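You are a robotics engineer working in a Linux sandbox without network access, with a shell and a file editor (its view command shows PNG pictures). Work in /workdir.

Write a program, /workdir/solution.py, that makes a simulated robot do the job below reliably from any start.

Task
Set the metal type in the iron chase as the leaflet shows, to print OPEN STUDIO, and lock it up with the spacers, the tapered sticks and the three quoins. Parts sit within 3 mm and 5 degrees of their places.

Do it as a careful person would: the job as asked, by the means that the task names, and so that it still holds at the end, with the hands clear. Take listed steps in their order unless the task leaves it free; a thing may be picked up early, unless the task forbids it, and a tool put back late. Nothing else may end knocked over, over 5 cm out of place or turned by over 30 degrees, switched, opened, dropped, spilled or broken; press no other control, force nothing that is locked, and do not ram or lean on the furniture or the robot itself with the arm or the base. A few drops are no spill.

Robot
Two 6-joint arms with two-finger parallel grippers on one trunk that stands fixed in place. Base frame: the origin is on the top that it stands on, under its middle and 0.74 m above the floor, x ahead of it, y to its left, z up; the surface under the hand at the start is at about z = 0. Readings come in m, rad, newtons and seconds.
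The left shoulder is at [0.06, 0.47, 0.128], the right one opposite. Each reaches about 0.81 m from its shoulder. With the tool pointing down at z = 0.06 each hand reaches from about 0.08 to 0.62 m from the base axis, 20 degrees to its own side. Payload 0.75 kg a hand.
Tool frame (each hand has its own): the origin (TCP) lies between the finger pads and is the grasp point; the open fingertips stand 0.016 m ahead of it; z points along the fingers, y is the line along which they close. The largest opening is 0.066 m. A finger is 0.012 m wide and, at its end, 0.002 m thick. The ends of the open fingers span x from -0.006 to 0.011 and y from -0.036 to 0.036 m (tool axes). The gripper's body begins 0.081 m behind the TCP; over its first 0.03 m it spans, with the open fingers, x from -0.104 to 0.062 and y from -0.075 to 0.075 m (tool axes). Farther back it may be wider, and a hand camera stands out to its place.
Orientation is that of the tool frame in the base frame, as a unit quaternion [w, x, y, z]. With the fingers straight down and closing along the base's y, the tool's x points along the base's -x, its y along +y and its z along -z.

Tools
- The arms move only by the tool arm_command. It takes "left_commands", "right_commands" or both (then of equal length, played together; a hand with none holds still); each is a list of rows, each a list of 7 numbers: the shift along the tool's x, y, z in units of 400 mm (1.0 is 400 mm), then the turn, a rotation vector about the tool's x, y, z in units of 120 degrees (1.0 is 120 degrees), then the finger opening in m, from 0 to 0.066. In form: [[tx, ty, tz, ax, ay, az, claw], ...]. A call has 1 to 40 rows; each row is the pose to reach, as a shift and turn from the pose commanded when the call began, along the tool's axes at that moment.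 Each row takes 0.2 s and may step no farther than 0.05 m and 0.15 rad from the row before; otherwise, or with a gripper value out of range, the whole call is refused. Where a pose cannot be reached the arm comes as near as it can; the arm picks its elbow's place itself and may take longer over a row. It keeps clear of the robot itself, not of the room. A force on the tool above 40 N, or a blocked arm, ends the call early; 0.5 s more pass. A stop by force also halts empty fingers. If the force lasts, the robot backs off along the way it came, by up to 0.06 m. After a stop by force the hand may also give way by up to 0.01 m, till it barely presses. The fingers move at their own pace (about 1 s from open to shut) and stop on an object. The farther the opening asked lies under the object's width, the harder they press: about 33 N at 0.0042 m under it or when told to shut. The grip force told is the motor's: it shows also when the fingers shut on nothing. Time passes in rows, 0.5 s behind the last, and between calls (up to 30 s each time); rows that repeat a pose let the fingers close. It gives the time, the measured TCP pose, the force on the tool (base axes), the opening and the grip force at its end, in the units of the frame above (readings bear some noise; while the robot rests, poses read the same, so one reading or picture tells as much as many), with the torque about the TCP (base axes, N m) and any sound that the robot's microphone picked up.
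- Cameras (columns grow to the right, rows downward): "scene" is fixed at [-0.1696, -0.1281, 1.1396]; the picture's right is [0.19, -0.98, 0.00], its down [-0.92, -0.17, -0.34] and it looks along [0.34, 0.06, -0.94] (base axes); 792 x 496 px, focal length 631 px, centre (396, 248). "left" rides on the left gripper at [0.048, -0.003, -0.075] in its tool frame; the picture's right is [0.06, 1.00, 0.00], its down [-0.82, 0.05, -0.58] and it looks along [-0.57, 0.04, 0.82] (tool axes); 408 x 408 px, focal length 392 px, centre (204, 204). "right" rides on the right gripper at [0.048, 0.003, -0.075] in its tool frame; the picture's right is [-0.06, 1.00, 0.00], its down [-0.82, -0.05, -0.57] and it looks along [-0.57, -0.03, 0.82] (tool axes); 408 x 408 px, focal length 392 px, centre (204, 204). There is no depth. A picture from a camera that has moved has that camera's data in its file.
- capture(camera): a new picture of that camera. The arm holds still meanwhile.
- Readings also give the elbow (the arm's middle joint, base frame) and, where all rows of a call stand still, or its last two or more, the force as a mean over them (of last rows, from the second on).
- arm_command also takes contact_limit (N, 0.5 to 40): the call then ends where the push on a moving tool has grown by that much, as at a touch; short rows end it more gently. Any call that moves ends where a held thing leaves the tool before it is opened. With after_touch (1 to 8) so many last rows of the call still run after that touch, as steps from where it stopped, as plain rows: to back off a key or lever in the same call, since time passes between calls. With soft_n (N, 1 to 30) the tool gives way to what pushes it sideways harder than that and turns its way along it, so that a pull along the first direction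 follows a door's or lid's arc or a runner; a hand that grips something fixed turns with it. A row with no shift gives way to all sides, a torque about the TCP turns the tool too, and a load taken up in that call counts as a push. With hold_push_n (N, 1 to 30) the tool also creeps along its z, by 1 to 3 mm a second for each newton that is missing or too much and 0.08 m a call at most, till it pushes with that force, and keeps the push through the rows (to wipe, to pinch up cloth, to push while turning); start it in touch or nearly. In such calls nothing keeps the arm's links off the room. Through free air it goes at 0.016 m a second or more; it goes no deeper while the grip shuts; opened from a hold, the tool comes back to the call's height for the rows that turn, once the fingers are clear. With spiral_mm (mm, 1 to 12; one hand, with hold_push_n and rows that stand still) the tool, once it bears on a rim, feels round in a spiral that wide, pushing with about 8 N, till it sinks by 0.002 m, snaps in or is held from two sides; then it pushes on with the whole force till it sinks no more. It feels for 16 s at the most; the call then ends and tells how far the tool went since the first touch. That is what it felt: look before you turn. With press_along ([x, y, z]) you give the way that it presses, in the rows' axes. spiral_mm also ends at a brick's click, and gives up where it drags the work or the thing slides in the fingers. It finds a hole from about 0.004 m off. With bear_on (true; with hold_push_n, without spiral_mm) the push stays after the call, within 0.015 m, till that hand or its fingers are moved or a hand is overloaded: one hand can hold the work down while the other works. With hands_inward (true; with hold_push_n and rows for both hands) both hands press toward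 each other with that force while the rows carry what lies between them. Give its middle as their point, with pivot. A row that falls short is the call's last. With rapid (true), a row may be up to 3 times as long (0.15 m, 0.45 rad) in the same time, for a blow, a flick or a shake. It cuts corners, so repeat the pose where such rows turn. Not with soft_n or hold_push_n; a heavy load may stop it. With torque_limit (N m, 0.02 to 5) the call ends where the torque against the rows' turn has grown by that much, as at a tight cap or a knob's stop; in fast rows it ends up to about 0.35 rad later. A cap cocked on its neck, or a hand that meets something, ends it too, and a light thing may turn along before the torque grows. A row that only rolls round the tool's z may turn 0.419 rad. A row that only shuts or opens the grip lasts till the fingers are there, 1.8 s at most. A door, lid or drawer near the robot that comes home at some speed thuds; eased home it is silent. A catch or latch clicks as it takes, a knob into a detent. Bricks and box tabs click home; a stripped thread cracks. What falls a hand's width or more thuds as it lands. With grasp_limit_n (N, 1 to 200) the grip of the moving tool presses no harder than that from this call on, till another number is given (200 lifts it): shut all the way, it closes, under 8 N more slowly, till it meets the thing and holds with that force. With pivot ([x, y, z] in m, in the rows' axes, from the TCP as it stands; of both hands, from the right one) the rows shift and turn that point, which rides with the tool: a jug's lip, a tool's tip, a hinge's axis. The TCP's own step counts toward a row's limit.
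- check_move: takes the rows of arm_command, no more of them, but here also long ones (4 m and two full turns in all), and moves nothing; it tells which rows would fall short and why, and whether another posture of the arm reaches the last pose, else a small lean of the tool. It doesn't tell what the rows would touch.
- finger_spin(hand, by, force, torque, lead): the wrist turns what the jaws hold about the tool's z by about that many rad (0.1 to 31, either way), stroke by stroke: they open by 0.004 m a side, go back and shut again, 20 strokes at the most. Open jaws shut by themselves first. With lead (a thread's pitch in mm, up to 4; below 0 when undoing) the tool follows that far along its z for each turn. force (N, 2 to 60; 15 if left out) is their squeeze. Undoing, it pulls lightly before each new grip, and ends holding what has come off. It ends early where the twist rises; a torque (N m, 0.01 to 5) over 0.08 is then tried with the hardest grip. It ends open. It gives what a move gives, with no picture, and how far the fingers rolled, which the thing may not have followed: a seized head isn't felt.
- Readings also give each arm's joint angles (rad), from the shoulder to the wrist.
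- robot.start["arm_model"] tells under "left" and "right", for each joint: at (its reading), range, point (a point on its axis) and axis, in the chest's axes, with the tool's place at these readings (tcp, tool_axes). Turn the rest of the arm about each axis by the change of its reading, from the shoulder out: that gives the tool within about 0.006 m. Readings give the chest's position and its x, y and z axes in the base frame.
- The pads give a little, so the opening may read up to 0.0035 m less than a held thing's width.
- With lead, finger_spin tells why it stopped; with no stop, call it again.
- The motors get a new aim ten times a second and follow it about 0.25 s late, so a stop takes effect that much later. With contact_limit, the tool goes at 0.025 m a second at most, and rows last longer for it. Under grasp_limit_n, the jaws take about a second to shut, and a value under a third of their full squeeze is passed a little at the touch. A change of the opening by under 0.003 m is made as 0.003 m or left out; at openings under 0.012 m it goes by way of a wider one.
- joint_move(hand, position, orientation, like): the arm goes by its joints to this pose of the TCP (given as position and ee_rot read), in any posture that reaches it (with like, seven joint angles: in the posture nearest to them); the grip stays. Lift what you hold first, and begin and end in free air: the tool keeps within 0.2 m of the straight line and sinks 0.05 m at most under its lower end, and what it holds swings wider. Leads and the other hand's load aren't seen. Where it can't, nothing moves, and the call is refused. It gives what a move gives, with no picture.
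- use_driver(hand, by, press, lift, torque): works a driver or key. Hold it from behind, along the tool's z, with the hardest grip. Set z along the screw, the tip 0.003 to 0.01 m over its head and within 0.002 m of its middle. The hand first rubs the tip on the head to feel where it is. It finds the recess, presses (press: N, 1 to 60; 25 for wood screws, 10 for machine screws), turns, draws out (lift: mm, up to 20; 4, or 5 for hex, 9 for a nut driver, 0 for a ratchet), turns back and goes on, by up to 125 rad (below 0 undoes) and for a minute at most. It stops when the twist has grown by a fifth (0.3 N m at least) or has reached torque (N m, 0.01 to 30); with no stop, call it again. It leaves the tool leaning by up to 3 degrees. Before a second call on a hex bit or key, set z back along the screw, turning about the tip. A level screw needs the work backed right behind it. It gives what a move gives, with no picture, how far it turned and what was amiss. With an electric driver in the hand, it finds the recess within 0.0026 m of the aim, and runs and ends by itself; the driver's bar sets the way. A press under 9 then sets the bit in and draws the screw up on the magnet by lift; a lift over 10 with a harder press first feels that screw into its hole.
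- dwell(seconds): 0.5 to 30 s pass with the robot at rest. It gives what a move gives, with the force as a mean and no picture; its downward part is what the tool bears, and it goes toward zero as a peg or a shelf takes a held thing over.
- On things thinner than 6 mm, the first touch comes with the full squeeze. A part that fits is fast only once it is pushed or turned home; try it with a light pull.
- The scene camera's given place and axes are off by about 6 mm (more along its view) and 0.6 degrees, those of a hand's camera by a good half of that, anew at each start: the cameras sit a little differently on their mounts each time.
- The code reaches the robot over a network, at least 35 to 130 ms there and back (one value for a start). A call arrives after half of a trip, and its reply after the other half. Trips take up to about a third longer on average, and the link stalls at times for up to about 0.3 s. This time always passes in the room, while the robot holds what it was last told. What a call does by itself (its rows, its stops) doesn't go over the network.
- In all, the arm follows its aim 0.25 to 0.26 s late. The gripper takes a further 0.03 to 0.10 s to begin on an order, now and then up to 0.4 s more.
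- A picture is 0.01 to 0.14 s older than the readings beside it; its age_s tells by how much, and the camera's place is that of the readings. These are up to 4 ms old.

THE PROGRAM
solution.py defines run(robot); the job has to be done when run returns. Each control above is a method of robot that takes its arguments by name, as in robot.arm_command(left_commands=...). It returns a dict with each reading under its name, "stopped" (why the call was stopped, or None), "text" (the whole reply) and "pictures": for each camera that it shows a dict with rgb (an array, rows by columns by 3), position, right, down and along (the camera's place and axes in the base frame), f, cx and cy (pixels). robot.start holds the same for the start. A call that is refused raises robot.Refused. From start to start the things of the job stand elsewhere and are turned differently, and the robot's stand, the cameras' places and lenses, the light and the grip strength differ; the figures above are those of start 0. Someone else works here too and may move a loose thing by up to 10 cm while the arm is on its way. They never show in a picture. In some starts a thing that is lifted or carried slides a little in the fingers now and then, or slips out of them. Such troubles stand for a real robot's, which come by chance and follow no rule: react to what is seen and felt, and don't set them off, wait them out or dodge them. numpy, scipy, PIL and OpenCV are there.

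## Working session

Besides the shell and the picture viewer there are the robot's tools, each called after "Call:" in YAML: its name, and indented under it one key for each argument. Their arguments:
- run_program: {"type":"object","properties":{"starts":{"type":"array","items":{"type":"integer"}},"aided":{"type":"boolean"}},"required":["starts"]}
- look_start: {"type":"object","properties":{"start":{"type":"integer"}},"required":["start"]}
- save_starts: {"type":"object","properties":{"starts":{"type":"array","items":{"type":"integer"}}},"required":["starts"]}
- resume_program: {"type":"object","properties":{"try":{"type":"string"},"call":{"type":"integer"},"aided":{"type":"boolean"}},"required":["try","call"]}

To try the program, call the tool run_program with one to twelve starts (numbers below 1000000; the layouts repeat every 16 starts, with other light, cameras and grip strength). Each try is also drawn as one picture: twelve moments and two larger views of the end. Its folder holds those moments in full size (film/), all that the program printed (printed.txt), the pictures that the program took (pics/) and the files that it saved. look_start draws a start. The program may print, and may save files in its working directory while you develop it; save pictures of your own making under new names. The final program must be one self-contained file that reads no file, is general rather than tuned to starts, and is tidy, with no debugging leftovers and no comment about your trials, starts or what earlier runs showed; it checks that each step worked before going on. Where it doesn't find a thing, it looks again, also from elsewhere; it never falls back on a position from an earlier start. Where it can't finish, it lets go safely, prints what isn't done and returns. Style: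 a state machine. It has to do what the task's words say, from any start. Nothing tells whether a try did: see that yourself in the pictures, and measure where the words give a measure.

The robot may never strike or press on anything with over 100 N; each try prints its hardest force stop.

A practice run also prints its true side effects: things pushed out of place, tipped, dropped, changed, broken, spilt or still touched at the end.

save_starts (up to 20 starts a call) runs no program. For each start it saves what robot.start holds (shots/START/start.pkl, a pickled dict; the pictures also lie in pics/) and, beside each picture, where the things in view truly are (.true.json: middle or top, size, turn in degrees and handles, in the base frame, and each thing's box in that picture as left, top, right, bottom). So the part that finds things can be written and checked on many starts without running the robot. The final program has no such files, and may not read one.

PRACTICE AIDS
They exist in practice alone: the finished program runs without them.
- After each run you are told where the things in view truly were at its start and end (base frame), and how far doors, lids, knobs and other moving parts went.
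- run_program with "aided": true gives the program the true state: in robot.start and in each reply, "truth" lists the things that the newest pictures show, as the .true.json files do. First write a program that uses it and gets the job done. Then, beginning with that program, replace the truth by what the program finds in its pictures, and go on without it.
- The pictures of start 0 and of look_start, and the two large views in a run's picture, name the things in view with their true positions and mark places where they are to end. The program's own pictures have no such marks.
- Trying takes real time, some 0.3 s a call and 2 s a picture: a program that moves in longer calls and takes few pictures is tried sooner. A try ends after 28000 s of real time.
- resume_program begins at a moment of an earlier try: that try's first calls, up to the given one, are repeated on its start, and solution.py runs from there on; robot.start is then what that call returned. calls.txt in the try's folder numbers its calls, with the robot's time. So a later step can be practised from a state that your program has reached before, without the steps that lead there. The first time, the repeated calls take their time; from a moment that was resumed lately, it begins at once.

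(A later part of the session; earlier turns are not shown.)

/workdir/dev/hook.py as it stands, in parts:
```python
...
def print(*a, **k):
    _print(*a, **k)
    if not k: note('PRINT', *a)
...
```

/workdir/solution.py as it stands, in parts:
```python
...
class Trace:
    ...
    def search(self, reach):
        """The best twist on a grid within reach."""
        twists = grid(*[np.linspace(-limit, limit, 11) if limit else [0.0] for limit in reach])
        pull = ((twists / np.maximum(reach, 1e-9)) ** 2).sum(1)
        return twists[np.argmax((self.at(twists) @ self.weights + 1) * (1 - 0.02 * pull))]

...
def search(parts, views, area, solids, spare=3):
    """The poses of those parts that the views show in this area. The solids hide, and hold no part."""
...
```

```bash
cd /workdir; cat src/56_fit.py src/57_search.py src/58_tumbled.py | grep -v '^ *note('
```

```text
# ---------------------------------------------------------------------------------------------
# Fitting a wire to the edges in pictures
# ---------------------------------------------------------------------------------------------

class Trace:
    """How strong an edge the pictures show at and beside each visible piece of a wire."""

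    STEPS = np.arange(-30, 31)
    ALONG = np.array([0.15, 0.38, 0.62, 0.85])[:, None, None]

    def __init__(self, wire, pose, views, solids, reach):
        solids = np.concatenate([solids, wire.solids @ inverse(pose)])
        columns = zip(*[self.profiles(wire, pose, view, solids, reach) for view in views])
        contrast, self.slopes, self.steps, self.weights, self.on_mark = map(np.concatenate, columns)
        highest = maximum_filter1d(contrast, 7, axis=1)
        self.strength = contrast * highest / (highest ** 2 + 0.07 ** 2)
        self.peaks = np.where(contrast >= maximum_filter1d(contrast, 3, axis=1), self.strength, 0)
        self.offsets = self.steps[:, None] * self.STEPS[2:-2]

    def profiles(self, wire, pose, view, solids, reach):
        eye = carry(inverse(pose), view.eye[None])[0]
        pieces, weights = wire.pieces(eye), wire.weights_from(eye)
        ends = view.pixels(carry(pose, pieces))
        length = norm(ends[:, 1] - ends[:, 0])
        seen = (weights > 0) & (length > 1.5) & (sample(view.room, ends).min(1) > 5)
        seen[seen] = ~hidden(carry(pose, pieces[seen].mean(1)), view.eye, solids)
        pieces, ends, length, on_mark = pieces[seen], ends[seen], length[seen], wire.on_mark[seen]
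        along = ends[:, 1] - ends[:, 0]
        across = np.c_[-along[:, 1], along[:, 0]] / length[:, None]
        moved = view.pixels(carry(pose @ screw(np.eye(7, 6) * 1e-6), pieces.mean(1)))
        slopes = ((moved[:6] - moved[6]) * across).sum(-1).T / 1e-6
        steps = np.maximum(0.5, np.abs(slopes) @ reach / 28)
        pixels = (ends[:, None, None, 0] + along[:, None, None] * self.ALONG
                  + (across * steps[:, None])[:, None, None] * self.STEPS[:, None])
        colours = sample(view.smooth, pixels).mean(1)
        change = (colours[:, 4:] - colours[:, :-4]) / (colours.mean((1, 2))[:, None, None] + 10)
        contrast = np.where(on_mark[:, None], np.maximum(change[..., 1] * 0.6, 0), norm(change) / np.sqrt(3))
        contrast *= sample(view.room, pixels[:, 1, 2:-2]) > 3 + 2 * steps[:, None]
        return contrast, slopes, steps, weights[seen] * np.minimum(length / 8, 1), on_mark

    def at(self, twists):
        """Each piece's edge strength with the wire moved by each of these twists."""
        columns = np.rint(twists @ self.slopes.T / self.steps).astype(int) + len(self.STEPS) // 2 - 2
        return self.strength[np.arange(len(self.steps)), np.clip(columns, 0, len(self.STEPS) - 5)]

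    def search(self, reach):
        """The best twist on a grid within reach."""
        twists = grid(*[np.linspace(-limit, limit, 11) if limit else [0.0] for limit in reach])
        pull = ((twists / np.maximum(reach, 1e-9)) ** 2).sum(1)
        return twists[np.argmax((self.at(twists) @ self.weights + 1) * (1 - 0.02 * pull))]

    def solve(self, gone, spread):
        """The twist that lays the pieces on their nearest edges, for a wire that has gone so far already."""
        twist, rows = np.zeros(6), np.arange(len(self.steps))
        for width in (2.5, 1.8, 1.2, 1.0):
            misses = self.offsets - (self.slopes @ twist)[:, None]
            belief = self.peaks / (1 + (misses / width) ** 2) ** 2
            best = belief.argmax(1)
            weighted = self.slopes.T * belief[rows, best] * self.weights
            twist = np.linalg.solve(weighted @ self.slopes + np.diag(spread ** -2),
                                    weighted @ self.offsets[rows, best] - gone / spread ** 2)
        return twist

    def agreement(self, twist):
        """How well each piece lies on an edge, from 0 to 1."""
        return (self.peaks * (np.abs(self.offsets - (self.slopes @ twist)[:, None]) < 1.3)).max(1, initial=0)


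@dataclass
class Fit:
    """A fitted pose, with the agreement and the weight of each piece that shows."""
    pose: np.ndarray
    agreement: np.ndarray
    weights: np.ndarray
    on_mark: np.ndarray

    @property
    def shown(self):
        return self.weights.sum()

    @property
    def score(self):
        """The mean agreement, from 0 to 1. A mark counts for more than the box."""
        weights = self.weights * np.where(self.on_mark, 1.6, 1)
        return float(self.agreement @ weights / (weights.sum() + 1))

    @property
    def evidence(self):
        """How much speaks for the pose, less how much speaks against it."""
        return (self.agreement - 0.4) @ self.weights


def fit_wire(wire, pose, views, solids, reach, spread=None):
    """Refines a pose. It is searched for within reach, and then let go as far as spread allows."""
    spread = np.maximum(reach if spread is None else spread, 1e-7)
    start = pose
    for share in (1, 0.3) if reach.any() else ():
        pose = pose @ screw(Trace(wire, pose, views, solids, reach * share).search(reach * share))
    for _ in range(2):
        trace = Trace(wire, pose, views, solids, np.zeros(6))
        twist = trace.solve(unscrew(inverse(start) @ pose), spread)
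        pose = pose @ screw(twist)
    return Fit(pose, trace.agreement(twist), trace.weights, trace.on_mark)


def fit_flat(shape, pose, views, solids, distance):
    """Refines a pose by sliding and turning it on the level. A bar is looked for farther along its length."""
    ground = flattened(shape.ground(pose))
    lying = inverse(ground) @ pose
    size = np.ptp(carry(lying, shape.corners), axis=0)[:2]
    reach = np.r_[distance * np.where(size > 3 * size[::-1], 2, 1), 0, 0, 0, min(2 * distance / norm(size), 12 * DEG)]
    fit = fit_wire(shape.wire.moved(lying), ground, views, solids, reach)
    return replace(fit, pose=fit.pose @ lying)


def likeness(colours, colour):
    return 1 / (1 + (norm(colours - np.array(colour)) / (0.2 + 0.15 * norm(colour))) ** 4)


def colour_match(part, pose, views, solids):
    """How like the part's colour its uppermost face shows at this pose, from 0 to 1."""
    points, likes = part.shape.upper_points(pose), [0.0]
    for view in views:
        seen = view.shows(points, solids)
        if seen.any():
            likes.append(likeness(sample(view.tint, view.pixels(points[seen])), part.colour).mean())
    return max(likes)


def overlap(shape, pose, solids):
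    """How deep a shape at this pose would lie in these solids."""
    rim = shape.rim(4 * MM, shape.height / 2)
    return -gap_to(carry(pose, np.r_[rim, (rim + shape.middle) / 2]), solids).min()


# ---------------------------------------------------------------------------------------------
# Searching the table for things that stand upright on it
# ---------------------------------------------------------------------------------------------

TABLE = np.array([(-0.08, -0.62), (0.72, 0.58)])


class Chart:
    """The table from above at one height: the strength of edges in eight directions, and the colour."""

    CELL = 1.5 * MM

    def __init__(self, views, height, area, solids):
        axes = [np.arange(*ends, self.CELL) for ends in area.T]
        self.points = points = at_height(np.stack(np.meshgrid(*axes, indexing='ij'), -1), height)
        angles = np.arange(8) * np.pi / 8
        directions = np.array([np.cos(angles) ** 2, np.cos(angles) * np.sin(angles), np.sin(angles) ** 2])
        sums = np.zeros(points.shape[:2] + (11,), np.float32)
        for view in views:
            low, high = np.maximum(0, (view.eye[:2] + [[-0.33], [0.33]] - area[0]) / self.CELL).astype(int)
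            near = points[low[0]:high[0], low[1]:high[1]]
            if not near.size:
                continue
            pixels, away = view.pixels(near), norm(near - view.eye)
            weight = ((view.eye[2] - height) / away) ** 6 / away * (sample(view.room, pixels) > 8)
            weight[weight > 0] *= ~hidden(near[weight > 0], view.eye, solids)
            log = sample(view.log, pixels)
            down, right = (cv2.Sobel(log, -1, dx, dy, scale=0.25) for dx, dy in ((0, 1), (1, 0)))
            tensor = np.stack([down * down, 2 * down * right, right * right], -1).mean(2)
            power = tensor[..., :1] + tensor[..., 2:] + 1e-9
            share = tensor @ directions / power
            layers = [share ** 4 * power / (power + 0.1 ** 2), sample(view.tint, pixels), np.ones_like(power)]
            sums[low[0]:high[0], low[1]:high[1]] += np.concatenate(layers, -1) * weight[..., None]
        self.seen = sums[..., 10]
        means = sums / (sums[..., 10:] + 1e-4)
        self.edges = [cv2.dilate((250 * means[..., k]).astype(np.uint16), np.ones((2, 2))) for k in range(8)]
        self.colours = means[..., 8:10]

    def like(self, colour):
        return (250 * likeness(self.colours, colour) * (self.seen > 1e-3)).astype(np.uint16)

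    def match(self, edge_probes, colour_probes, yaws, count, taken=NO_SOLIDS):
        """The best places, outside the taken solids, for a pattern of edges and colours: (score, x, y, yaw)."""
        rows, columns = self.seen.shape
        pad = int(max(norm(point) for point, _ in edge_probes + colour_probes) / self.CELL) + 2
        edges = [np.pad(layer, pad) for layer in self.edges]
        colours = {colour: np.pad(self.like(colour), pad) for colour in {colour for _, colour in colour_probes}}

        def mean(probes, yaw):
            total = np.zeros((rows, columns), np.uint16)
            for point, layer in probes:
                row, column = np.rint(turn(2, yaw)[:2, :2] @ point / self.CELL).astype(int) + pad
                total += layer[row:row + rows, column:column + columns]
            return total * np.float32(1 / (250 * len(probes)))

        best, best_yaw = np.zeros((2, rows, columns), np.float32)
        for yaw in yaws:
            score = mean([(point, edges[round((angle + yaw) / np.pi * 8) % 8]) for point, angle in edge_probes], yaw)
            score *= mean([(point, colours[colour]) for point, colour in colour_probes], yaw)
            best_yaw[score > best] = yaw
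            np.maximum(best, score, out=best)
        best[best > 0.2] *= gap_to(self.points[best > 0.2], taken) > 0
        return [(best[cell], *self.points[cell][:2], best_yaw[cell]) for cell in peaks(best, count, 7)]


def peaks(image, count, radius):
    """The highest cells of an image, at least so many cells apart."""
    image, found = image.copy(), []
    for _ in range(count):
        row, column = np.unravel_index(image.argmax(), image.shape)
        found.append((row, column))
        cv2.circle(image, (int(column), int(row)), radius, 0, -1)
    return found


def probes(pieces, normals, count):
    """About so many points on edge pieces, each with the direction across its edge."""
    step = max(1, round(len(pieces) / count))
    return list(zip(pieces.mean(1), np.arctan2(normals[:, 1], normals[:, 0])))[::step]


def side_probes(outline, per_side):
    """As many probes on each side of an outline, so that a bar's ends count as much as its flanks."""
    shares = (np.arange(per_side) + 1) / (per_side + 1)
    return [(start + (end - start) * share, np.arctan2(normal[1], normal[0]))
            for start, end, normal in zip(outline, np.roll(outline, -1, 0), outward(outline)) for share in shares]


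def best_views(shape, pose, views, solids, count):
    """The views that show most of a shape at this pose, from near and from above."""
    points = carry(pose, shape.rim(shape.radius / 3, shape.height))
    merits = []
    for view in views:
        away, seen = norm(points - view.eye), view.shows(points, solids)
        merits.append(seen.mean() * np.mean(seen * (view.eye[2] / away) ** 3 / away))
    return [views[k] for k in np.argsort(merits)[::-1][:count] if merits[k] > 0.25 * max(merits)]


def sightings(part, chart, views, solids, count):
    """Scores and poses of the part wherever the chart shows something like it."""
    shape = part.shape
    if shape.relief:
        edge_probes = side_probes(shape.outline, 4) + [probe for mark in shape.marks
                                                       for probe in probes(*cut_up(mark, 3 * MM), 36)]
    else:
        edge_probes = [probe for rim in shape.rims for probe in side_probes(rim, 4) + probes(*cut_up(rim, 3 * MM), 20)]
    colour_probes = [(point[:2], part.colour) for point in shape.face_points(Shape.TOP)]
    steps, hollow = int(np.pi * shape.radius / (2.5 * MM)), len(shape.rims) > 1
    yaws = np.arange(steps if part.reversible or hollow else 2 * steps) * np.pi / steps
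    found = []
    for score, x, y, yaw in chart.match(edge_probes, colour_probes, yaws, count, solids - (0, 0, 0, 2 * MM)):
        poses = [level(x, y, yaw + flip) for flip in ([0] if part.reversible else [0, np.pi])]
        chosen = best_views(shape, poses[0], views, solids, 8 if hollow else 3)
        if score > 0.25 and chosen:
            fit = max((fit_flat(shape, pose, chosen, solids, 4 * MM) for pose in poses), key=lambda fit: fit.score)
            found.append((fit.score * min(1, 1.4 * colour_match(part, fit.pose, chosen, solids)), fit.pose))
    return found


def search(parts, views, area, solids, spare=3):
    """The poses of those parts that the views show in this area. The solids hide, and hold no part."""
    charts, seen, poses, fixed = {}, {}, {}, solids
    # A short bar also fits on a long one, so the longer things claim their places first.
    for size in sorted({part.shape.radius // 0.03 for part in parts}, reverse=True):
        candidates = []
        for part in [part for part in parts if part.shape.radius // 0.03 == size]:
            storey = round((part.shape.height + part.shape.relief / 2) / (5.4 * MM))
            if storey not in charts:
                charts[storey] = Chart(views, storey * 5.4 * MM, area, fixed)
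            if part.name not in seen:
                count = spare + sum(other.name == part.name for other in parts)
                seen[part.name] = sightings(part, charts[storey], views, solids, count)
            candidates += [(score, part, pose) for score, pose in seen[part.name]]
        for score, part, pose in sorted(candidates, key=lambda candidate: -candidate[0]):
            if part not in poses and score > 0.58 and overlap(part.shape, pose, solids) < 2.5 * MM:
                poses[part] = pose
                solids = np.concatenate([solids, part.shape.wire.moved(pose).solids])
    return poses


def find_leaflet(views):
    """The middle of the leaflet's foot, with x pointing behind it, or None."""
    chart = Chart(views, 2 * MM, np.array([(0.33, -0.6), (0.72, 0.58)]), NO_SOLIDS)
    along = np.linspace(-0.2, 0.2, 21)
    colour_probes = [(np.array([x, y]), colour) for y in along for x, colour in ((7 * MM, GREY), (-7 * MM, (0, 0)))]
    colour_probes += [(np.array([5 * MM, y]), (0, 0)) for y in (-0.24, -0.23, -0.22, 0.22, 0.23, 0.24)]
    score, x, y, yaw = chart.match([(np.array([0, y]), 0) for y in along], colour_probes, span(35, 0.5) * DEG, 1)[0]
    return level(x, y, yaw) if score > 0.4 else None


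def suspects(part, views, area, room, solids):
    """Spots at which the views show a patch of the part's colour that nothing known accounts for."""
    chart = Chart(views, 10 * MM, area, solids)
    free = np.array([(gap_to(row, solids) > 8 * MM) & (room.body_distance(row) > 8 * MM) for row in chart.points])
    like = np.float32(chart.like(part.colour) * free / 250)
    patches = cv2.GaussianBlur(like, (0, 0), 4) - cv2.GaussianBlur(like, (0, 0), 16)
    return [chart.points[cell] for cell in peaks(patches, 5, 45) if patches[cell] > 0.12]


# ---------------------------------------------------------------------------------------------
# Locating a part that may lie any way up, and on other things
# ---------------------------------------------------------------------------------------------

class Clues:
    """The edges in a picture that the known things do not account for, and the patches of one colour."""

    DIRECTIONS = 8
    # Each edge of a box: its two corners and its two faces.
    EDGES = np.array([edge for k in range(4) for edge in (
        (k, (k + 1) % 4, k, Shape.BOTTOM), (k + 4, (k + 1) % 4 + 4, k, Shape.TOP), (k, k + 4, k, (k - 1) % 4))])
    ALONG = np.linspace(0.1, 0.9, 5, dtype=np.float32)[:, None]

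    def __init__(self, view, known, colour):
        self.view = view
        right, down = (cv2.Sobel(view.log, -1, dx, dy, scale=0.25) for dx, dy in ((1, 0), (0, 1)))
        across = np.arctan2((2 * right * down).mean(-1), (right ** 2 - down ** 2).mean(-1)) / 2
        contrast = 1000 * np.sqrt((right ** 2 + down ** 2).mean(-1))
        edges = cv2.Canny(np.int16(contrast * np.cos(across)), np.int16(contrast * np.sin(across)), 55, 110,
                          L2gradient=True)
        pieces = np.concatenate([known.feet, known.tops[known.on_mark]])
        pieces = pieces[sample(view.room, view.pixels(pieces)).max(1) > 0]
        ends = view.pixels(pieces[~hidden(pieces.mean(1), view.eye, known.solids)])
        known_across = np.arctan2(*(ends[:, 1] - ends[:, 0]).T[::-1]) + np.pi / 2
        self.distances = np.zeros((self.DIRECTIONS,) + edges.shape, np.float32)
        for number, angle in enumerate(np.arange(self.DIRECTIONS) * np.pi / self.DIRECTIONS):
            chosen = np.uint8((edges > 0) & (np.abs(np.sin(across - angle)) < 0.3) & (view.room > 6))
            alike = ends[np.abs(np.sin(known_across - angle)) < 0.5]
            cv2.polylines(chosen, list(alike.round().astype(np.int32)), False, 0, 3)
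            self.distances[number] = cv2.distanceTransform(1 - chosen, cv2.DIST_L2, 3)
        self.like = np.float32((likeness(view.tint, colour) - 0.6) * (view.room > 4))
        self.open = view.room > 6

    def cells(self, pixels):
        limits = np.array(self.open.shape[::-1]) - 1
        columns, rows = np.moveaxis(np.clip(pixels + 0.5, 0, limits).astype(np.int32), -1, 0)
        return rows, columns

    def score(self, shape, poses, tolerance):
        """How well the shape's box at each pose agrees with the clues, within so many pixels."""
        corners = self.view.pixels(carry(poses, shape.corners)).astype(np.float32)
        facing = plane_gaps(carry(inverse(poses), self.view.eye[None])[:, 0], shape.box) > 0
        starts, sides = corners[:, self.EDGES[:, 0]], corners[:, self.EDGES[:, 1]] - corners[:, self.EDGES[:, 0]]
        weights = np.array([0, 1, 0.7])[facing[:, self.EDGES[:, 2:]].sum(-1)] * np.sqrt(norm(sides))
        across = np.rint(np.arctan2(sides[..., 1], sides[..., 0]) / np.pi * self.DIRECTIONS + self.DIRECTIONS / 2)
        rows, columns = self.cells(starts[:, :, None] + sides[:, :, None] * self.ALONG)
        distances = self.distances[across.astype(int)[..., None] % self.DIRECTIONS, rows, columns]
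        support = ((1 / (1 + (distances / tolerance) ** 2) - 0.3) * self.open[rows, columns]).mean(-1)
        inside = np.r_[0.6 * shape.corners + 0.4 * shape.middle, shape.spine(5)[1:-1]]
        colour = self.like[self.cells(self.view.pixels(carry(poses, inside)))].mean(-1)
        return (support * weights).sum(-1) / weights.sum(-1) + 0.4 * colour


class Swarm:
    """Guesses at a part's pose that climb toward better agreement with the clues."""

    CUBE_TURNS = screw(np.c_[np.zeros((24, 3)), Rotation.create_group('O').as_rotvec()])

    def __init__(self, shape, clues, spot, count=60000):
        self.shape, self.clues, self.random = shape, clues, np.random.default_rng(0)
        draw = self.random
        x, y = draw.normal(spot[:2], 0.04, (count, 2)).T
        tilts = np.c_[np.zeros((count, 3)), draw.normal(0, 18 * DEG, (count, 2)), np.zeros(count)]
        poses = (screw(tilts * (draw.random((count, 1)) < 0.6)) @ turn(2, draw.uniform(0, 2 * np.pi, count))
                 @ shape.rests[draw.choice(6, count, p=self.rest_chances())])
        heights = draw.choice([0, 0, 0, FLOOR, RIM, FLOOR + 23 * MM], count)
        self.poses = shift(x, y, heights - carry(poses, shape.corners)[..., 2].min(-1)) @ poses

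    def rest_chances(self):
        areas = np.array([norm(np.cross(b - a, d - a)) for a, b, _, d in self.shape.corners[Shape.FACES]])
        return areas / areas.sum()

    def scores(self, poses, tolerance):
        chunks = np.array_split(poses, len(poses) // 5000 + 1)
        seen = np.concatenate([np.mean([clues.score(self.shape, chunk, tolerance) for clues in self.clues], 0)
                               for chunk in chunks])
        return seen + 30 * np.minimum(0, carry(poses, self.shape.corners)[..., 2].min(-1) + MM)

    def about_middle(self, moves):
        return shift(*self.shape.middle) @ moves @ shift(*-self.shape.middle)

    def climb(self, tolerances):
        """One round of small random steps for each tolerance. Each guess keeps its best."""
        size = self.shape.size
        spreads = np.r_[np.where(size > 0.1, 2.5, 1), 2 / np.sqrt(size @ size - size ** 2)] * 0.3 * MM
        for tolerance in tolerances:
            steps = self.random.normal(0, spreads * tolerance, (8 * len(self.poses), 6))
            steps *= self.random.random(steps.shape) < 0.6
            steps[:len(self.poses)] = 0
            trials = np.tile(self.poses, (8, 1, 1)) @ self.about_middle(screw(steps))
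            best = self.scores(trials, tolerance).reshape(8, -1).argmax(0)
            self.poses = trials[best * len(best) + np.arange(len(best))]

    def keep(self, count, tolerance, spacing=0.0):
        """Keeps the best guesses, of which no two have all their corners within so much of each other."""
        poses, kept = self.poses[np.argsort(-self.scores(self.poses, tolerance))][:4 * count + 400], []
        while len(poses) and len(kept) < count:
            kept.append(poses[0])
            poses = poses[norm(carry(poses - poses[0], self.shape.corners)).max(-1) > spacing]
        self.poses = np.array(kept)

    def settle(self):
        """The likeliest poses, with every way up that the box allows."""
        self.keep(400, 9)
        self.climb(np.geomspace(12, 4, 14))
        self.keep(80, 4, 3 * MM)
        self.climb(np.geomspace(6, 2, 20))
        self.keep(4, 2, 8 * MM)
        self.poses = (self.poses[:, None] @ self.about_middle(self.CUBE_TURNS)).reshape(-1, 4, 4)
        self.climb(np.geomspace(7, 1.5, 36))
        self.keep(12, 1.5, 6 * MM)
        return self.poses


def locate(part, spot, views, known, solids):
    """The best fit of a part near a spot, or None. The known things are given as one wire."""
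    shape, fits = part.shape, []
    for pose in Swarm(shape, [Clues(view, known, part.colour) for view in views], spot).settle():
        fit = fit_wire(shape.wire, pose, views, solids, np.zeros(6), np.r_[[3 * MM] * 3, [8 * DEG] * 3])
        ground = shape.ground(fit.pose)
        for height in (0, FLOOR):
            lying = shift(z=height - ground[2, 3]) @ flattened(ground) @ inverse(ground) @ fit.pose
            if norm(carry(lying - fit.pose, shape.corners)).max() < 3 * MM:
                fit = fit_flat(shape, lying, views, solids, 1.5 * MM)
        if overlap(shape, fit.pose, solids) < 3.5 * MM:
            fits.append(fit)
    fit = max(fits, key=lambda fit: fit.evidence, default=None)
    if fit and fit.score > 0.6 and fit.evidence > 10 and colour_match(part, fit.pose, views, solids) > 0.4:
        return fit
    return None
```

```bash
cd /workdir; python3 - <<'EOF'
import ast, re, collections
s=open('solution.py').read()
t=ast.parse(s)
names=collections.Counter()
for n in ast.walk(t):
    if isinstance(n,ast.Name) and isinstance(n.ctx,ast.Load): names[n.id]+=1
    if isinstance(n,ast.Attribute) and isinstance(n.ctx,ast.Load): names[n.attr]+=1
for n in ast.walk(t):
    if isinstance(n,(ast.FunctionDef,ast.ClassDef)) and not names[n.name] and not n.name.startswith('__'): print('unused def',n.name)
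    if isinstance(n,ast.Attribute) and isinstance(n.ctx,ast.Store) and not names[n.attr]: print('unused attr',n.attr,n.lineno)
    if isinstance(n,ast.Name) and isinstance(n.ctx,ast.Store) and not names[n.id] and n.id!='_': print('unused name',n.id,n.lineno)
for f in ast.walk(t):
    if isinstance(f,ast.FunctionDef):
        st={n.id for n in ast.walk(f) if isinstance(n,ast.Name) and isinstance(n.ctx,ast.Store)}|{a.arg for a in f.args.args}
        ld={n.id for n in ast.walk(f) if isinstance(n,ast.Name) and isinstance(n.ctx,ast.Load)}
        for u in st-ld-{'_','self'}: print('unused local',f.name,u)
print(max(map(len,s.splitlines())))
print([l for l in s.splitlines() if re.search(r'truth|open\(|pickle|debug|start\d|TODO|note\b',l)])
EOF
tail -5 solution.py; cp solution.py solution_final1.py; df -h /workdir | tail -1; free -g
```

```text
120
[]


def run(robot):
    job = Job(robot)
    job.run(job.choose)
/dev/vda        252G   14G   68G  17% /
               total        used        free      shared  buff/cache   available
Mem:               3           0           2           0           0           3
Swap:              0           0           0
```

Call:
run_program:
  starts: [112,113,114,115,116,117,118,119]
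  aided: false

```text
start 112: the program ran to its end; ended at 1587 s after 961 calls; force stops 0; side effects: none; picture: runs/041_start112/film.png
truly, at the start (base frame, m): iron chase middle [0.266, -0.03, 0.012], turned -96.0 degrees; long spacer bar middle [0.112, 0.076, 0.008], turned 69.0 degrees; star block middle [0.383, 0.244, 0.012], turned -139.0 degrees; letter n block middle [0.3, 0.299, 0.012], turned -86.0 degrees; letter e block middle [0.277, 0.377, 0.012], turned -88.0 degrees; letter p block middle [0.278, 0.139, 0.012], turned 16.0 degrees; letter o block middle [0.451, 0.355, 0.012], turned 67.0 degrees; star block middle [0.18, 0.356, 0.012], turned -48.0 degrees; letter o block middle [0.037, 0.273, 0.012], turned -76.0 degrees; letter i block middle [0.103, -0.114, 0.012], turned -99.0 degrees; letter u block middle [0.374, 0.183, 0.012], turned 60.0 degrees; letter t block middle [0.182, 0.279, 0.012], turned 81.0 degrees; letter s block middle [0.094, 0.292, 0.012], turned -171.0 degrees; thin spacer strip middle [0.471, -0.43, 0.008], turned 81.0 degrees; long tapered stick middle [0.153, -0.353, 0.008], turned 165.0 degrees; short tapered stick middle [0.18, -0.271, 0.008], turned -73.0 degrees
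truly, at the end (base frame, m): iron chase middle [0.266, -0.03, 0.012], turned -96.0 degrees; short spacer bar middle [0.299, 0.063, 0.016], turned 84.0 degrees; long spacer bar middle [0.335, -0.024, 0.016], turned 84.0 degrees; star block middle [0.313, 0.042, 0.02], turned -96.0 degrees; letter n block middle [0.31, 0.016, 0.02], turned 84.0 degrees; letter e block middle [0.307, -0.01, 0.02], turned -96.0 degrees; letter p block middle [0.305, -0.034, 0.02], turned -96.0 degrees; letter o block middle [0.263, 0.044, 0.02], turned 84.0 degrees; star block middle [0.299, -0.085, 0.02], turned 84.0 degrees; letter o block middle [0.302, -0.06, 0.02], turned 84.0 degrees; letter i block middle [0.26, 0.022, 0.02], turned -96.0 degrees; letter d block middle [0.258, 0.001, 0.02], turned -96.0 degrees; letter u block middle [0.255, -0.026, 0.02], turned -96.0 degrees; letter t block middle [0.252, -0.053, 0.02], turned -96.0 degrees; letter s block middle [0.25, -0.079, 0.02], turned -96.0 degrees; thin spacer strip middle [0.281, -0.019, 0.016], turned 84.0 degrees
Trouble: the left hand was stopped as it rose: stopped in row 5 (left hand): the held thing left the tool; the commanded pose is now the measured one.
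The forme is set and locked up.

start 113: the program ran to its end; ended at 1221 s after 756 calls; force stops 0; side effects: none; picture: runs/041_start113/film.png
truly, at the start (base frame, m): iron chase middle [0.274, -0.011, 0.012], turned -85.0 degrees; short spacer bar middle [0.148, -0.233, 0.008], turned -77.0 degrees; long spacer bar middle [0.296, -0.24, 0.008], turned 169.0 degrees; star block middle [0.194, 0.24, 0.012], turned -134.0 degrees; letter n block middle [0.473, 0.255, 0.012], turned -69.0 degrees; letter e block middle [0.289, 0.412, 0.012], turned -121.0 degrees; letter p block middle [0.293, 0.203, 0.012], turned 38.0 degrees; letter o block middle [0.396, 0.434, 0.012], turned 176.0 degrees; letter o block middle [0.334, 0.292, 0.012], turned 152.0 degrees; letter i block middle [0.193, 0.423, 0.012], turned -2.0 degrees; letter u block middle [0.228, 0.319, 0.012], turned -176.0 degrees; letter t block middle [0.086, 0.06, 0.012], turned -28.0 degrees; letter s block middle [0.404, 0.249, 0.012], turned 57.0 degrees; thin spacer strip middle [0.165, -0.304, 0.008], turned 3.0 degrees; long tapered stick middle [0.37, -0.338, 0.008], turned 5.0 degrees; short tapered stick middle [0.328, -0.438, 0.008], turned 105.0 degrees
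truly, at the end (base frame, m): iron chase middle [0.274, -0.011, 0.012], turned -85.0 degrees; short spacer bar middle [0.288, 0.087, 0.016], turned 95.0 degrees; long spacer bar middle [0.341, 0.008, 0.016], turned -85.0 degrees; star block middle [0.317, -0.059, 0.02], turned -85.0 degrees; letter n block middle [0.308, 0.043, 0.02], turned 95.0 degrees; letter e block middle [0.31, 0.017, 0.02], turned -85.0 degrees; letter p block middle [0.313, -0.007, 0.02], turned -85.0 degrees; letter o block middle [0.315, -0.034, 0.02], turned 95.0 degrees; star block middle [0.306, 0.069, 0.02], turned -85.0 degrees; letter o block middle [0.256, 0.061, 0.02], turned -85.0 degrees; letter i block middle [0.258, 0.039, 0.02], turned -85.0 degrees; letter d block middle [0.26, 0.018, 0.02], turned -85.0 degrees; letter u block middle [0.263, -0.01, 0.02], turned -85.0 degrees; letter t block middle [0.265, -0.036, 0.02], turned -85.0 degrees; letter s block middle [0.267, -0.062, 0.02], turned -85.0 degrees; thin spacer strip middle [0.287, 0.003, 0.016], turned 95.0 degrees
The forme is set and locked up.

start 114: the program ran to its end; ended at 1606 s after 989 calls; force stops 0; side effects: none; picture: runs/041_start114/film.png
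truly, at the start (base frame, m): iron chase middle [0.353, -0.05, 0.012], turned -80.0 degrees; short spacer bar middle [0.205, -0.313, 0.008], turned 32.0 degrees; long spacer bar middle [0.334, -0.294, 0.008], turned -94.0 degrees; star block middle [0.329, 0.277, 0.012], turned 105.0 degrees; letter n block middle [0.348, 0.137, 0.012], turned 62.0 degrees; letter e block middle [0.129, 0.313, 0.012], turned -137.0 degrees; letter p block middle [0.185, -0.133, 0.012], turned -175.0 degrees; letter o block middle [0.223, 0.143, 0.012], turned -67.0 degrees; star block middle [0.429, 0.271, 0.012], turned 90.0 degrees; letter o block middle [0.151, 0.219, 0.012], turned -127.0 degrees; letter i block middle [0.1, 0.008, 0.012], turned -165.0 degrees; letter d block middle [0.296, 0.343, 0.012], turned 125.0 degrees; letter u block middle [0.457, 0.337, 0.012], turned 14.0 degrees; letter t block middle [0.401, 0.46, 0.012], turned 153.0 degrees; letter s block middle [0.349, 0.215, 0.012], turned 35.0 degrees; thin spacer strip middle [0.507, -0.22, 0.008], turned 7.0 degrees
truly, at the end (base frame, m): iron chase middle [0.353, -0.049, 0.012], turned -80.0 degrees; short spacer bar middle [0.358, 0.049, 0.016], turned 100.0 degrees; long spacer bar middle [0.417, -0.025, 0.016], turned -80.0 degrees; star block middle [0.399, -0.094, 0.02], turned 100.0 degrees; letter n block middle [0.382, 0.007, 0.02], turned 100.0 degrees; letter e block middle [0.386, -0.019, 0.02], turned -80.0 degrees; letter p block middle [0.39, -0.042, 0.02], turned -80.0 degrees; letter o block middle [0.395, -0.069, 0.02], turned -80.0 degrees; star block middle [0.377, 0.033, 0.02], turned -80.0 degrees; letter o block middle [0.329, 0.02, 0.02], turned -80.0 degrees; letter i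 block middle [0.332, -0.001, 0.02], turned 100.0 degrees; letter d block middle [0.336, -0.022, 0.02], turned -80.0 degrees; letter u block middle [0.341, -0.049, 0.02], turned -80.0 degrees; letter t block middle [0.345, -0.076, 0.02], turned -80.0 degrees; letter s block middle [0.35, -0.101, 0.02], turned -80.0 degrees; thin spacer strip middle [0.364, -0.034, 0.016], turned 100.0 degrees
Trouble: the left hand was stopped as it rose: stopped in row 5 (left hand): the held thing left the tool; the commanded pose is now the measured one.
Trouble: the O block met something on its way down.
The forme is set and locked up.

start 115: the program ran to its end; ended at 1598 s after 1001 calls; force stops 0; side effects: none; picture: runs/041_start115/film.png
truly, at the start (base frame, m): iron chase middle [0.294, -0.013, 0.012], turned -89.0 degrees; short spacer bar middle [0.173, -0.252, 0.008], turned -112.0 degrees; long spacer bar middle [0.077, -0.08, 0.008], turned -89.0 degrees; star block middle [0.045, 0.275, 0.012], turned 101.0 degrees; letter n block middle [0.16, 0.244, 0.012], turned -67.0 degrees; letter e block middle [0.344, 0.299, 0.012], turned -13.0 degrees; letter p block middle [0.115, 0.067, 0.012], turned 14.0 degrees; star block middle [0.418, 0.302, 0.012], turned 127.0 degrees; letter o block middle [0.241, 0.208, 0.012], turned 128.0 degrees; letter i block middle [0.422, 0.126, 0.012], turned 56.0 degrees; letter d block middle [0.391, 0.185, 0.012], turned -110.0 degrees; letter u block middle [0.32, 0.168, 0.012], turned 117.0 degrees; letter t block middle [0.149, -0.051, 0.012], turned -162.0 degrees; letter s block middle [0.274, 0.367, 0.012], turned 166.0 degrees; thin spacer strip middle [0.487, -0.207, 0.008], turned -92.0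 degrees; long tapered stick middle [0.394, -0.349, 0.008], turned 26.0 degrees
truly, at the end (base frame, m): iron chase middle [0.294, -0.013, 0.012], turned -89.0 degrees; short spacer bar middle [0.315, 0.083, 0.016], turned -89.0 degrees; long spacer bar middle [0.362, 0.001, 0.016], turned -89.0 degrees; star block middle [0.331, 0.064, 0.02], turned -89.0 degrees; letter n block middle [0.332, 0.038, 0.02], turned -89.0 degrees; letter e block middle [0.332, 0.012, 0.02], turned -89.0 degrees; letter p block middle [0.332, -0.012, 0.02], turned -89.0 degrees; letter o block middle [0.281, 0.06, 0.02], turned 91.0 degrees; star block middle [0.333, -0.064, 0.02], turned 91.0 degrees; letter o block middle [0.333, -0.039, 0.02], turned 91.0 degrees; letter i block middle [0.282, 0.038, 0.02], turned 91.0 degrees; letter d block middle [0.282, 0.017, 0.02], turned -89.0 degrees; letter u block middle [0.282, -0.011, 0.02], turned -89.0 degrees; letter t block middle [0.283, -0.038, 0.02], turned -89.0 degrees; letter s block middle [0.283, -0.063, 0.02], turned -89.0 degrees; thin spacer strip middle [0.307, 0.0, 0.016], turned 91.0 degrees
Trouble: the E block is not where it was.
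Trouble: the right hand was stopped as it rose: stopped in row 5 (right hand): the held thing left the tool; the commanded pose is now the measured one.
The forme is set and locked up.

start 116: the program ran to its end; ended at 1339 s after 833 calls; force stops 0; side effects: none; picture: runs/041_start116/film.png
truly, at the start (base frame, m): iron chase middle [0.312, -0.015, 0.012], turned 9.0 degrees; short spacer bar middle [0.403, -0.242, 0.008], turned 105.0 degrees; long spacer bar middle [0.251, -0.177, 0.008], turned -10.0 degrees; star block middle [0.271, 0.169, 0.012], turned -132.0 degrees; letter n block middle [0.128, -0.08, 0.012], turned 20.0 degrees; letter e block middle [0.467, 0.168, 0.012], turned 23.0 degrees; letter p block middle [0.254, 0.311, 0.012], turned -112.0 degrees; letter o block middle [0.48, 0.256, 0.012], turned -146.0 degrees; star block middle [0.349, 0.22, 0.012], turned 47.0 degrees; letter o block middle [0.262, 0.468, 0.012], turned -102.0 degrees; letter i block middle [0.025, 0.227, 0.012], turned -4.0 degrees; letter d block middle [0.074, 0.074, 0.012], turned -73.0 degrees; letter u block middle [0.2, 0.138, 0.012], turned 123.0 degrees; letter t block middle [0.169, 0.221, 0.012], turned 144.0 degrees; letter s block middle [0.407, 0.149, 0.012], turned -162.0 degrees; thin spacer strip middle [0.373, -0.306, 0.008], turned 179.0 degrees
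truly, at the end (base frame, m): iron chase middle [0.312, -0.015, 0.012], turned 9.0 degrees; short spacer bar middle [0.213, -0.008, 0.016], turned -171.0 degrees; long spacer bar middle [0.289, 0.05, 0.016], turned -171.0 degrees; star block middle [0.357, 0.031, 0.02], turned 9.0 degrees; letter n block middle [0.256, 0.015, 0.02], turned -171.0 degrees; letter e block middle [0.282, 0.019, 0.02], turned 9.0 degrees; letter p block middle [0.305, 0.023, 0.02], turned 9.0 degrees; letter o block middle [0.241, -0.037, 0.02], turned 9.0 degrees; star block middle [0.23, 0.012, 0.02], turned -171.0 degrees; letter o block middle [0.332, 0.027, 0.02], turned 9.0 degrees; letter i block middle [0.263, -0.034, 0.02], turned -171.0 degrees; letter d block middle [0.284, -0.031, 0.02], turned 9.0 degrees; letter u block middle [0.311, -0.027, 0.02], turned 9.0 degrees; letter t block middle [0.338, -0.023, 0.02], turned 9.0 degrees; letter s block middle [0.363, -0.019, 0.02], turned 9.0 degrees; thin spacer strip middle [0.297, -0.004, 0.016], turned 9.0 degrees
Trouble: the green quoin is not where it was.
The forme is set and locked up.

start 117: the program ran to its end; ended at 1316 s after 798 calls; force stops 0; side effects: none; picture: runs/041_start117/film.png
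truly, at the start (base frame, m): iron chase middle [0.301, -0.032, 0.012], turned -86.0 degrees; short spacer bar middle [0.155, -0.203, 0.008], turned 16.0 degrees; long spacer bar middle [0.34, -0.21, 0.008], turned -16.0 degrees; star block middle [0.068, 0.091, 0.012], turned 153.0 degrees; letter n block middle [0.333, 0.479, 0.012], turned 6.0 degrees; letter e block middle [0.226, 0.295, 0.012], turned -129.0 degrees; letter p block middle [0.202, 0.368, 0.012], turned 84.0 degrees; letter o block middle [0.436, 0.148, 0.012], turned 80.0 degrees; star block middle [0.137, 0.065, 0.012], turned -59.0 degrees; letter i block middle [0.117, 0.236, 0.012], turned 18.0 degrees; letter d block middle [0.46, 0.283, 0.012], turned -106.0 degrees; letter u block middle [0.359, 0.138, 0.012], turned 168.0 degrees; letter t block middle [0.507, 0.389, 0.012], turned 5.0 degrees; letter s block middle [0.143, 0.122, 0.012], turned -86.0 degrees; thin spacer strip middle [0.298, -0.299, 0.008], turned 22.0 degrees; long tapered stick middle [0.313, -0.37, 0.008], turned 0.0 degrees
truly, at the end (base frame, m): iron chase middle [0.301, -0.032, 0.012], turned -86.0 degrees; short spacer bar middle [0.317, 0.065, 0.016], turned -86.0 degrees; long spacer bar middle [0.368, -0.015, 0.016], turned 94.0 degrees; star block middle [0.343, -0.081, 0.02], turned 94.0 degrees; letter n block middle [0.336, 0.021, 0.02], turned -86.0 degrees; letter e block middle [0.338, -0.006, 0.02], turned -86.0 degrees; letter p block middle [0.339, -0.029, 0.02], turned -86.0 degrees; letter o block middle [0.284, 0.04, 0.02], turned 94.0 degrees; star block middle [0.334, 0.047, 0.02], turned 94.0 degrees; letter o block middle [0.341, -0.056, 0.02], turned -86.0 degrees; letter i block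 middle [0.286, 0.018, 0.02], turned 94.0 degrees; letter d block middle [0.287, -0.003, 0.02], turned -86.0 degrees; letter u block middle [0.289, -0.031, 0.02], turned -86.0 degrees; letter t block middle [0.291, -0.058, 0.02], turned -86.0 degrees; letter s block middle [0.293, -0.083, 0.02], turned -86.0 degrees; thin spacer strip middle [0.313, -0.019, 0.016], turned 94.0 degrees
The forme is set and locked up.

start 118: the program ran to its end; ended at 1252 s after 776 calls; force stops 0; side effects: none; picture: runs/041_start118/film.png
truly, at the start (base frame, m): iron chase middle [0.28, -0.005, 0.012], turned -91.0 degrees; short spacer bar middle [0.141, -0.256, 0.008], turned -90.0 degrees; long spacer bar middle [0.339, -0.206, 0.008], turned 2.0 degrees; star block middle [0.186, 0.27, 0.012], turned -88.0 degrees; letter n block middle [0.516, 0.186, 0.012], turned -42.0 degrees; letter e block middle [0.361, 0.403, 0.012], turned 51.0 degrees; letter p block middle [0.433, 0.275, 0.012], turned -10.0 degrees; letter o block middle [0.141, -0.054, 0.012], turned -99.0 degrees; star block middle [0.198, 0.321, 0.012], turned -138.0 degrees; letter o block middle [0.067, 0.093, 0.012], turned 2.0 degrees; letter i block middle [0.115, 0.322, 0.012], turned 147.0 degrees; letter d block middle [0.349, 0.224, 0.012], turned 39.0 degrees; letter u block middle [0.231, 0.177, 0.012], turned 40.0 degrees; letter t block middle [0.453, 0.114, 0.012], turned 20.0 degrees; letter s block middle [0.275, 0.303, 0.012], turned 133.0 degrees; thin spacer strip middle [0.448, -0.195, 0.008], turned -79.0 degrees
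truly, at the end (base frame, m): iron chase middle [0.28, -0.005, 0.012], turned -91.0 degrees; short spacer bar middle [0.304, 0.091, 0.016], turned 89.0 degrees; long spacer bar middle [0.348, 0.007, 0.016], turned 89.0 degrees; star block middle [0.318, -0.057, 0.02], turned -91.0 degrees; letter n block middle [0.32, 0.045, 0.02], turned -91.0 degrees; letter e block middle [0.319, 0.019, 0.02], turned -91.0 degrees; letter p block middle [0.319, -0.005, 0.02], turned -91.0 degrees; letter o block middle [0.318, -0.032, 0.02], turned -91.0 degrees; star block middle [0.32, 0.071, 0.02], turned -91.0 degrees; letter o block middle [0.27, 0.069, 0.02], turned 89.0 degrees; letter i block middle [0.27, 0.047, 0.02], turned 89.0 degrees; letter d block middle [0.269, 0.026, 0.02], turned -91.0 degrees; letter u block middle [0.269, -0.002, 0.02], turned -91.0 degrees; letter t block middle [0.268, -0.029, 0.02], turned -91.0 degrees; letter s block middle [0.268, -0.054, 0.02], turned -91.0 degrees; thin spacer strip middle [0.294, 0.008, 0.016], turned -91.0 degrees
The forme is set and locked up.

start 119: the program ran to its end; ended at 1229 s after 722 calls; force stops 0; side effects: none; picture: runs/041_start119/film.png
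truly, at the start (base frame, m): iron chase middle [0.334, -0.015, 0.012], turned -9.0 degrees; short spacer bar middle [0.224, -0.496, 0.008], turned -97.0 degrees; long spacer bar middle [0.203, -0.19, 0.008], turned 165.0 degrees; star block middle [0.122, 0.148, 0.012], turned -109.0 degrees; letter n block middle [0.263, 0.44, 0.012], turned 10.0 degrees; letter e block middle [0.149, 0.072, 0.012], turned 67.0 degrees; letter p block middle [0.424, 0.357, 0.012], turned 0.0 degrees; letter o block middle [0.012, 0.146, 0.012], turned -70.0 degrees; star block middle [0.265, 0.374, 0.012], turned 140.0 degrees; letter o block middle [0.122, 0.351, 0.012], turned -71.0 degrees; letter i block middle [0.343, 0.381, 0.012], turned 128.0 degrees; letter d block middle [0.466, 0.295, 0.012], turned -86.0 degrees; letter u block middle [0.18, 0.25, 0.012], turned -171.0 degrees; letter t block middle [0.399, 0.14, 0.012], turned 135.0 degrees; letter s block middle [0.414, 0.223, 0.012], turned 24.0 degrees; thin spacer strip middle [0.265, -0.273, 0.008], turned -18.0 degrees
truly, at the end (base frame, m): iron chase middle [0.334, -0.015, 0.012], turned -9.0 degrees; short spacer bar middle [0.243, 0.023, 0.016], turned 171.0 degrees; long spacer bar middle [0.333, 0.054, 0.016], turned -9.0 degrees; star block middle [0.391, 0.015, 0.02], turned -9.0 degrees; letter n block middle [0.29, 0.032, 0.02], turned 171.0 degrees; letter e block middle [0.316, 0.027, 0.02], turned -9.0 degrees; letter p block middle [0.34, 0.023, 0.02], turned -9.0 degrees; letter o block middle [0.366, 0.019, 0.02], turned -9.0 degrees; star block middle [0.265, 0.036, 0.02], turned -9.0 degrees; letter o block middle [0.26, -0.014, 0.02], turned 171.0 degrees; letter i block middle [0.282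, -0.018, 0.02], turned -9.0 degrees; letter d block middle [0.303, -0.021, 0.02], turned -9.0 degrees; letter u block middle [0.33, -0.026, 0.02], turned -9.0 degrees; letter t block middle [0.356, -0.03, 0.02], turned -9.0 degrees; letter s block middle [0.382, -0.034, 0.02], turned -10.0 degrees; thin spacer strip middle [0.323, 0.001, 0.016], turned 171.0 degrees
Trouble: the short spacer is not where it was.
The forme is set and locked up.
```

View /workdir/runs/041_start112/film.png

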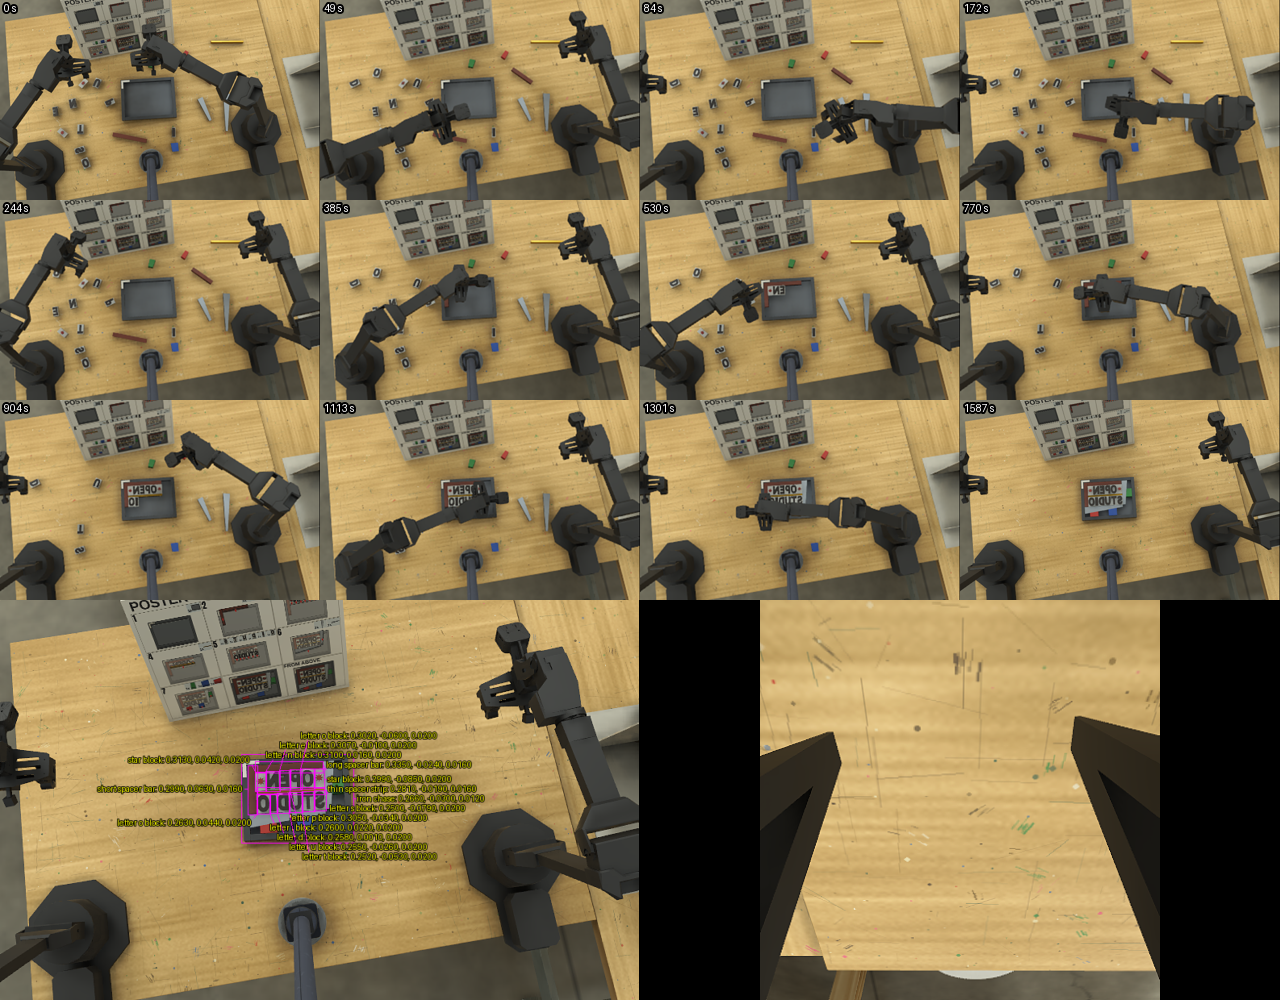

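```bash
cd /workdir; ls runs/041_start112 runs/041_start112/film; ls runs/041_start112/pics | tail -14; cat dev/final.py; tail -5 runs/041_start112/calls.txt
```

```text
runs/041_start112:
calls.txt
film
film.png
pics
printed.txt
solution.py

runs/041_start112/film:
00_0s.png
01_49s.png
02_84s.png
03_172s.png
04_244s.png
05_385s.png
06_530s.png
07_770s.png
08_904s.png
09_1113s.png
10_1301s.png
11_1587s.png
951_right.json
951_right.png
962_right.json
962_right.png
964_right.json
964_right.png
974_right.json
974_right.png
986_right.json
986_right.png
988_right.json
988_right.png
996_right.json
996_right.png
"""Rectified end views of the forme, with nominal outlines; prints each part's measured offset."""
import sys; sys.path.insert(0,'/workdir/dev')
from replay import *
ims=[]; cell=0.0005
for r in sys.argv[1:]:
    b,views,d=benchat(r); vs=views[-6:]
    b.measure_chase(vs,b.chase.pose[:3,3]+(0,0,0.02))
    X,Y=np.meshgrid(np.arange(-0.095,0.095,cell),np.arange(-0.123,0.123,cell),indexing='ij')
    P=carry(b.chase.pose,np.stack([X,Y,np.full_like(X,0.027)],-1).reshape(-1,3)).reshape(X.shape+(3,))
    out=np.zeros(X.shape+(3,),np.uint8); best=np.zeros(X.shape)
    for v in vs:
        px=v.pixels(P); s=v.eye-P; q=(s[...,2]/norm(s))**6/norm(s)*(sample(v.room,px)>10)
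        m=q>best; out[m]=sample(v.rgb,px)[m]; best[m]=q[m]
    worst=[]; text=''; b.set_parts=[]
    for p in b.parts:
        Q=carry(p.place,p.shape.corners[:4])
        if p.wedge: draw(out,np.c_[(Q[:,1]+0.123)/cell,(Q[:,0]+0.095)/cell],(255,255,0))
        p.pose=b.chase.pose@p.place; fit,sure=b.measure(p,vs); o=b.offsets(p,fit.pose).mean(0)/MM; yaw=np.degrees(yaw_of(inverse(b.chase.pose)@fit.pose))
        if p.wedge or 'stick' in p.name: text+=f' {p.name.split()[0][:2]}{o.round(1)}'
        worst.append((round(float(norm(o)),1),round(float(yaw),1),round(sure,2),p.name))
    print(r.split('/')[-1],text,'| worst',max(worst)[::3],'yaw',max(abs(w[1]) for w in worst),'least sure',min(w[2:] for w in worst))
    cv2.putText(out,r.split('start')[-1],(200,18),0,0.6,(255,0,255),2); ims.append(out)
sheet(ims,3)
957 1580.7 s arm_command
958 1580.8 s capture
959 1582.5 s arm_command
960 1585.3 s arm_command
961 1586.5 s arm_command
```

Call:
save_starts:
  starts: [112,113,114,115,116,117,118,119]

```text
shots/112: start.pkl, pics/000_scene.true.json, pics/000_right.true.json, pics/000_left.true.json
shots/113: start.pkl, pics/000_scene.true.json, pics/000_right.true.json, pics/000_left.true.json
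shots/114: start.pkl, pics/000_scene.true.json, pics/000_right.true.json, pics/000_left.true.json
shots/115: start.pkl, pics/000_scene.true.json, pics/000_right.true.json, pics/000_left.true.json
shots/116: start.pkl, pics/000_scene.true.json, pics/000_right.true.json, pics/000_left.true.json
shots/117: start.pkl, pics/000_scene.true.json, pics/000_right.true.json, pics/000_left.true.json
shots/118: start.pkl, pics/000_scene.true.json, pics/000_right.true.json, pics/000_left.true.json
shots/119: start.pkl, pics/000_scene.true.json, pics/000_right.true.json, pics/000_left.true.json
```

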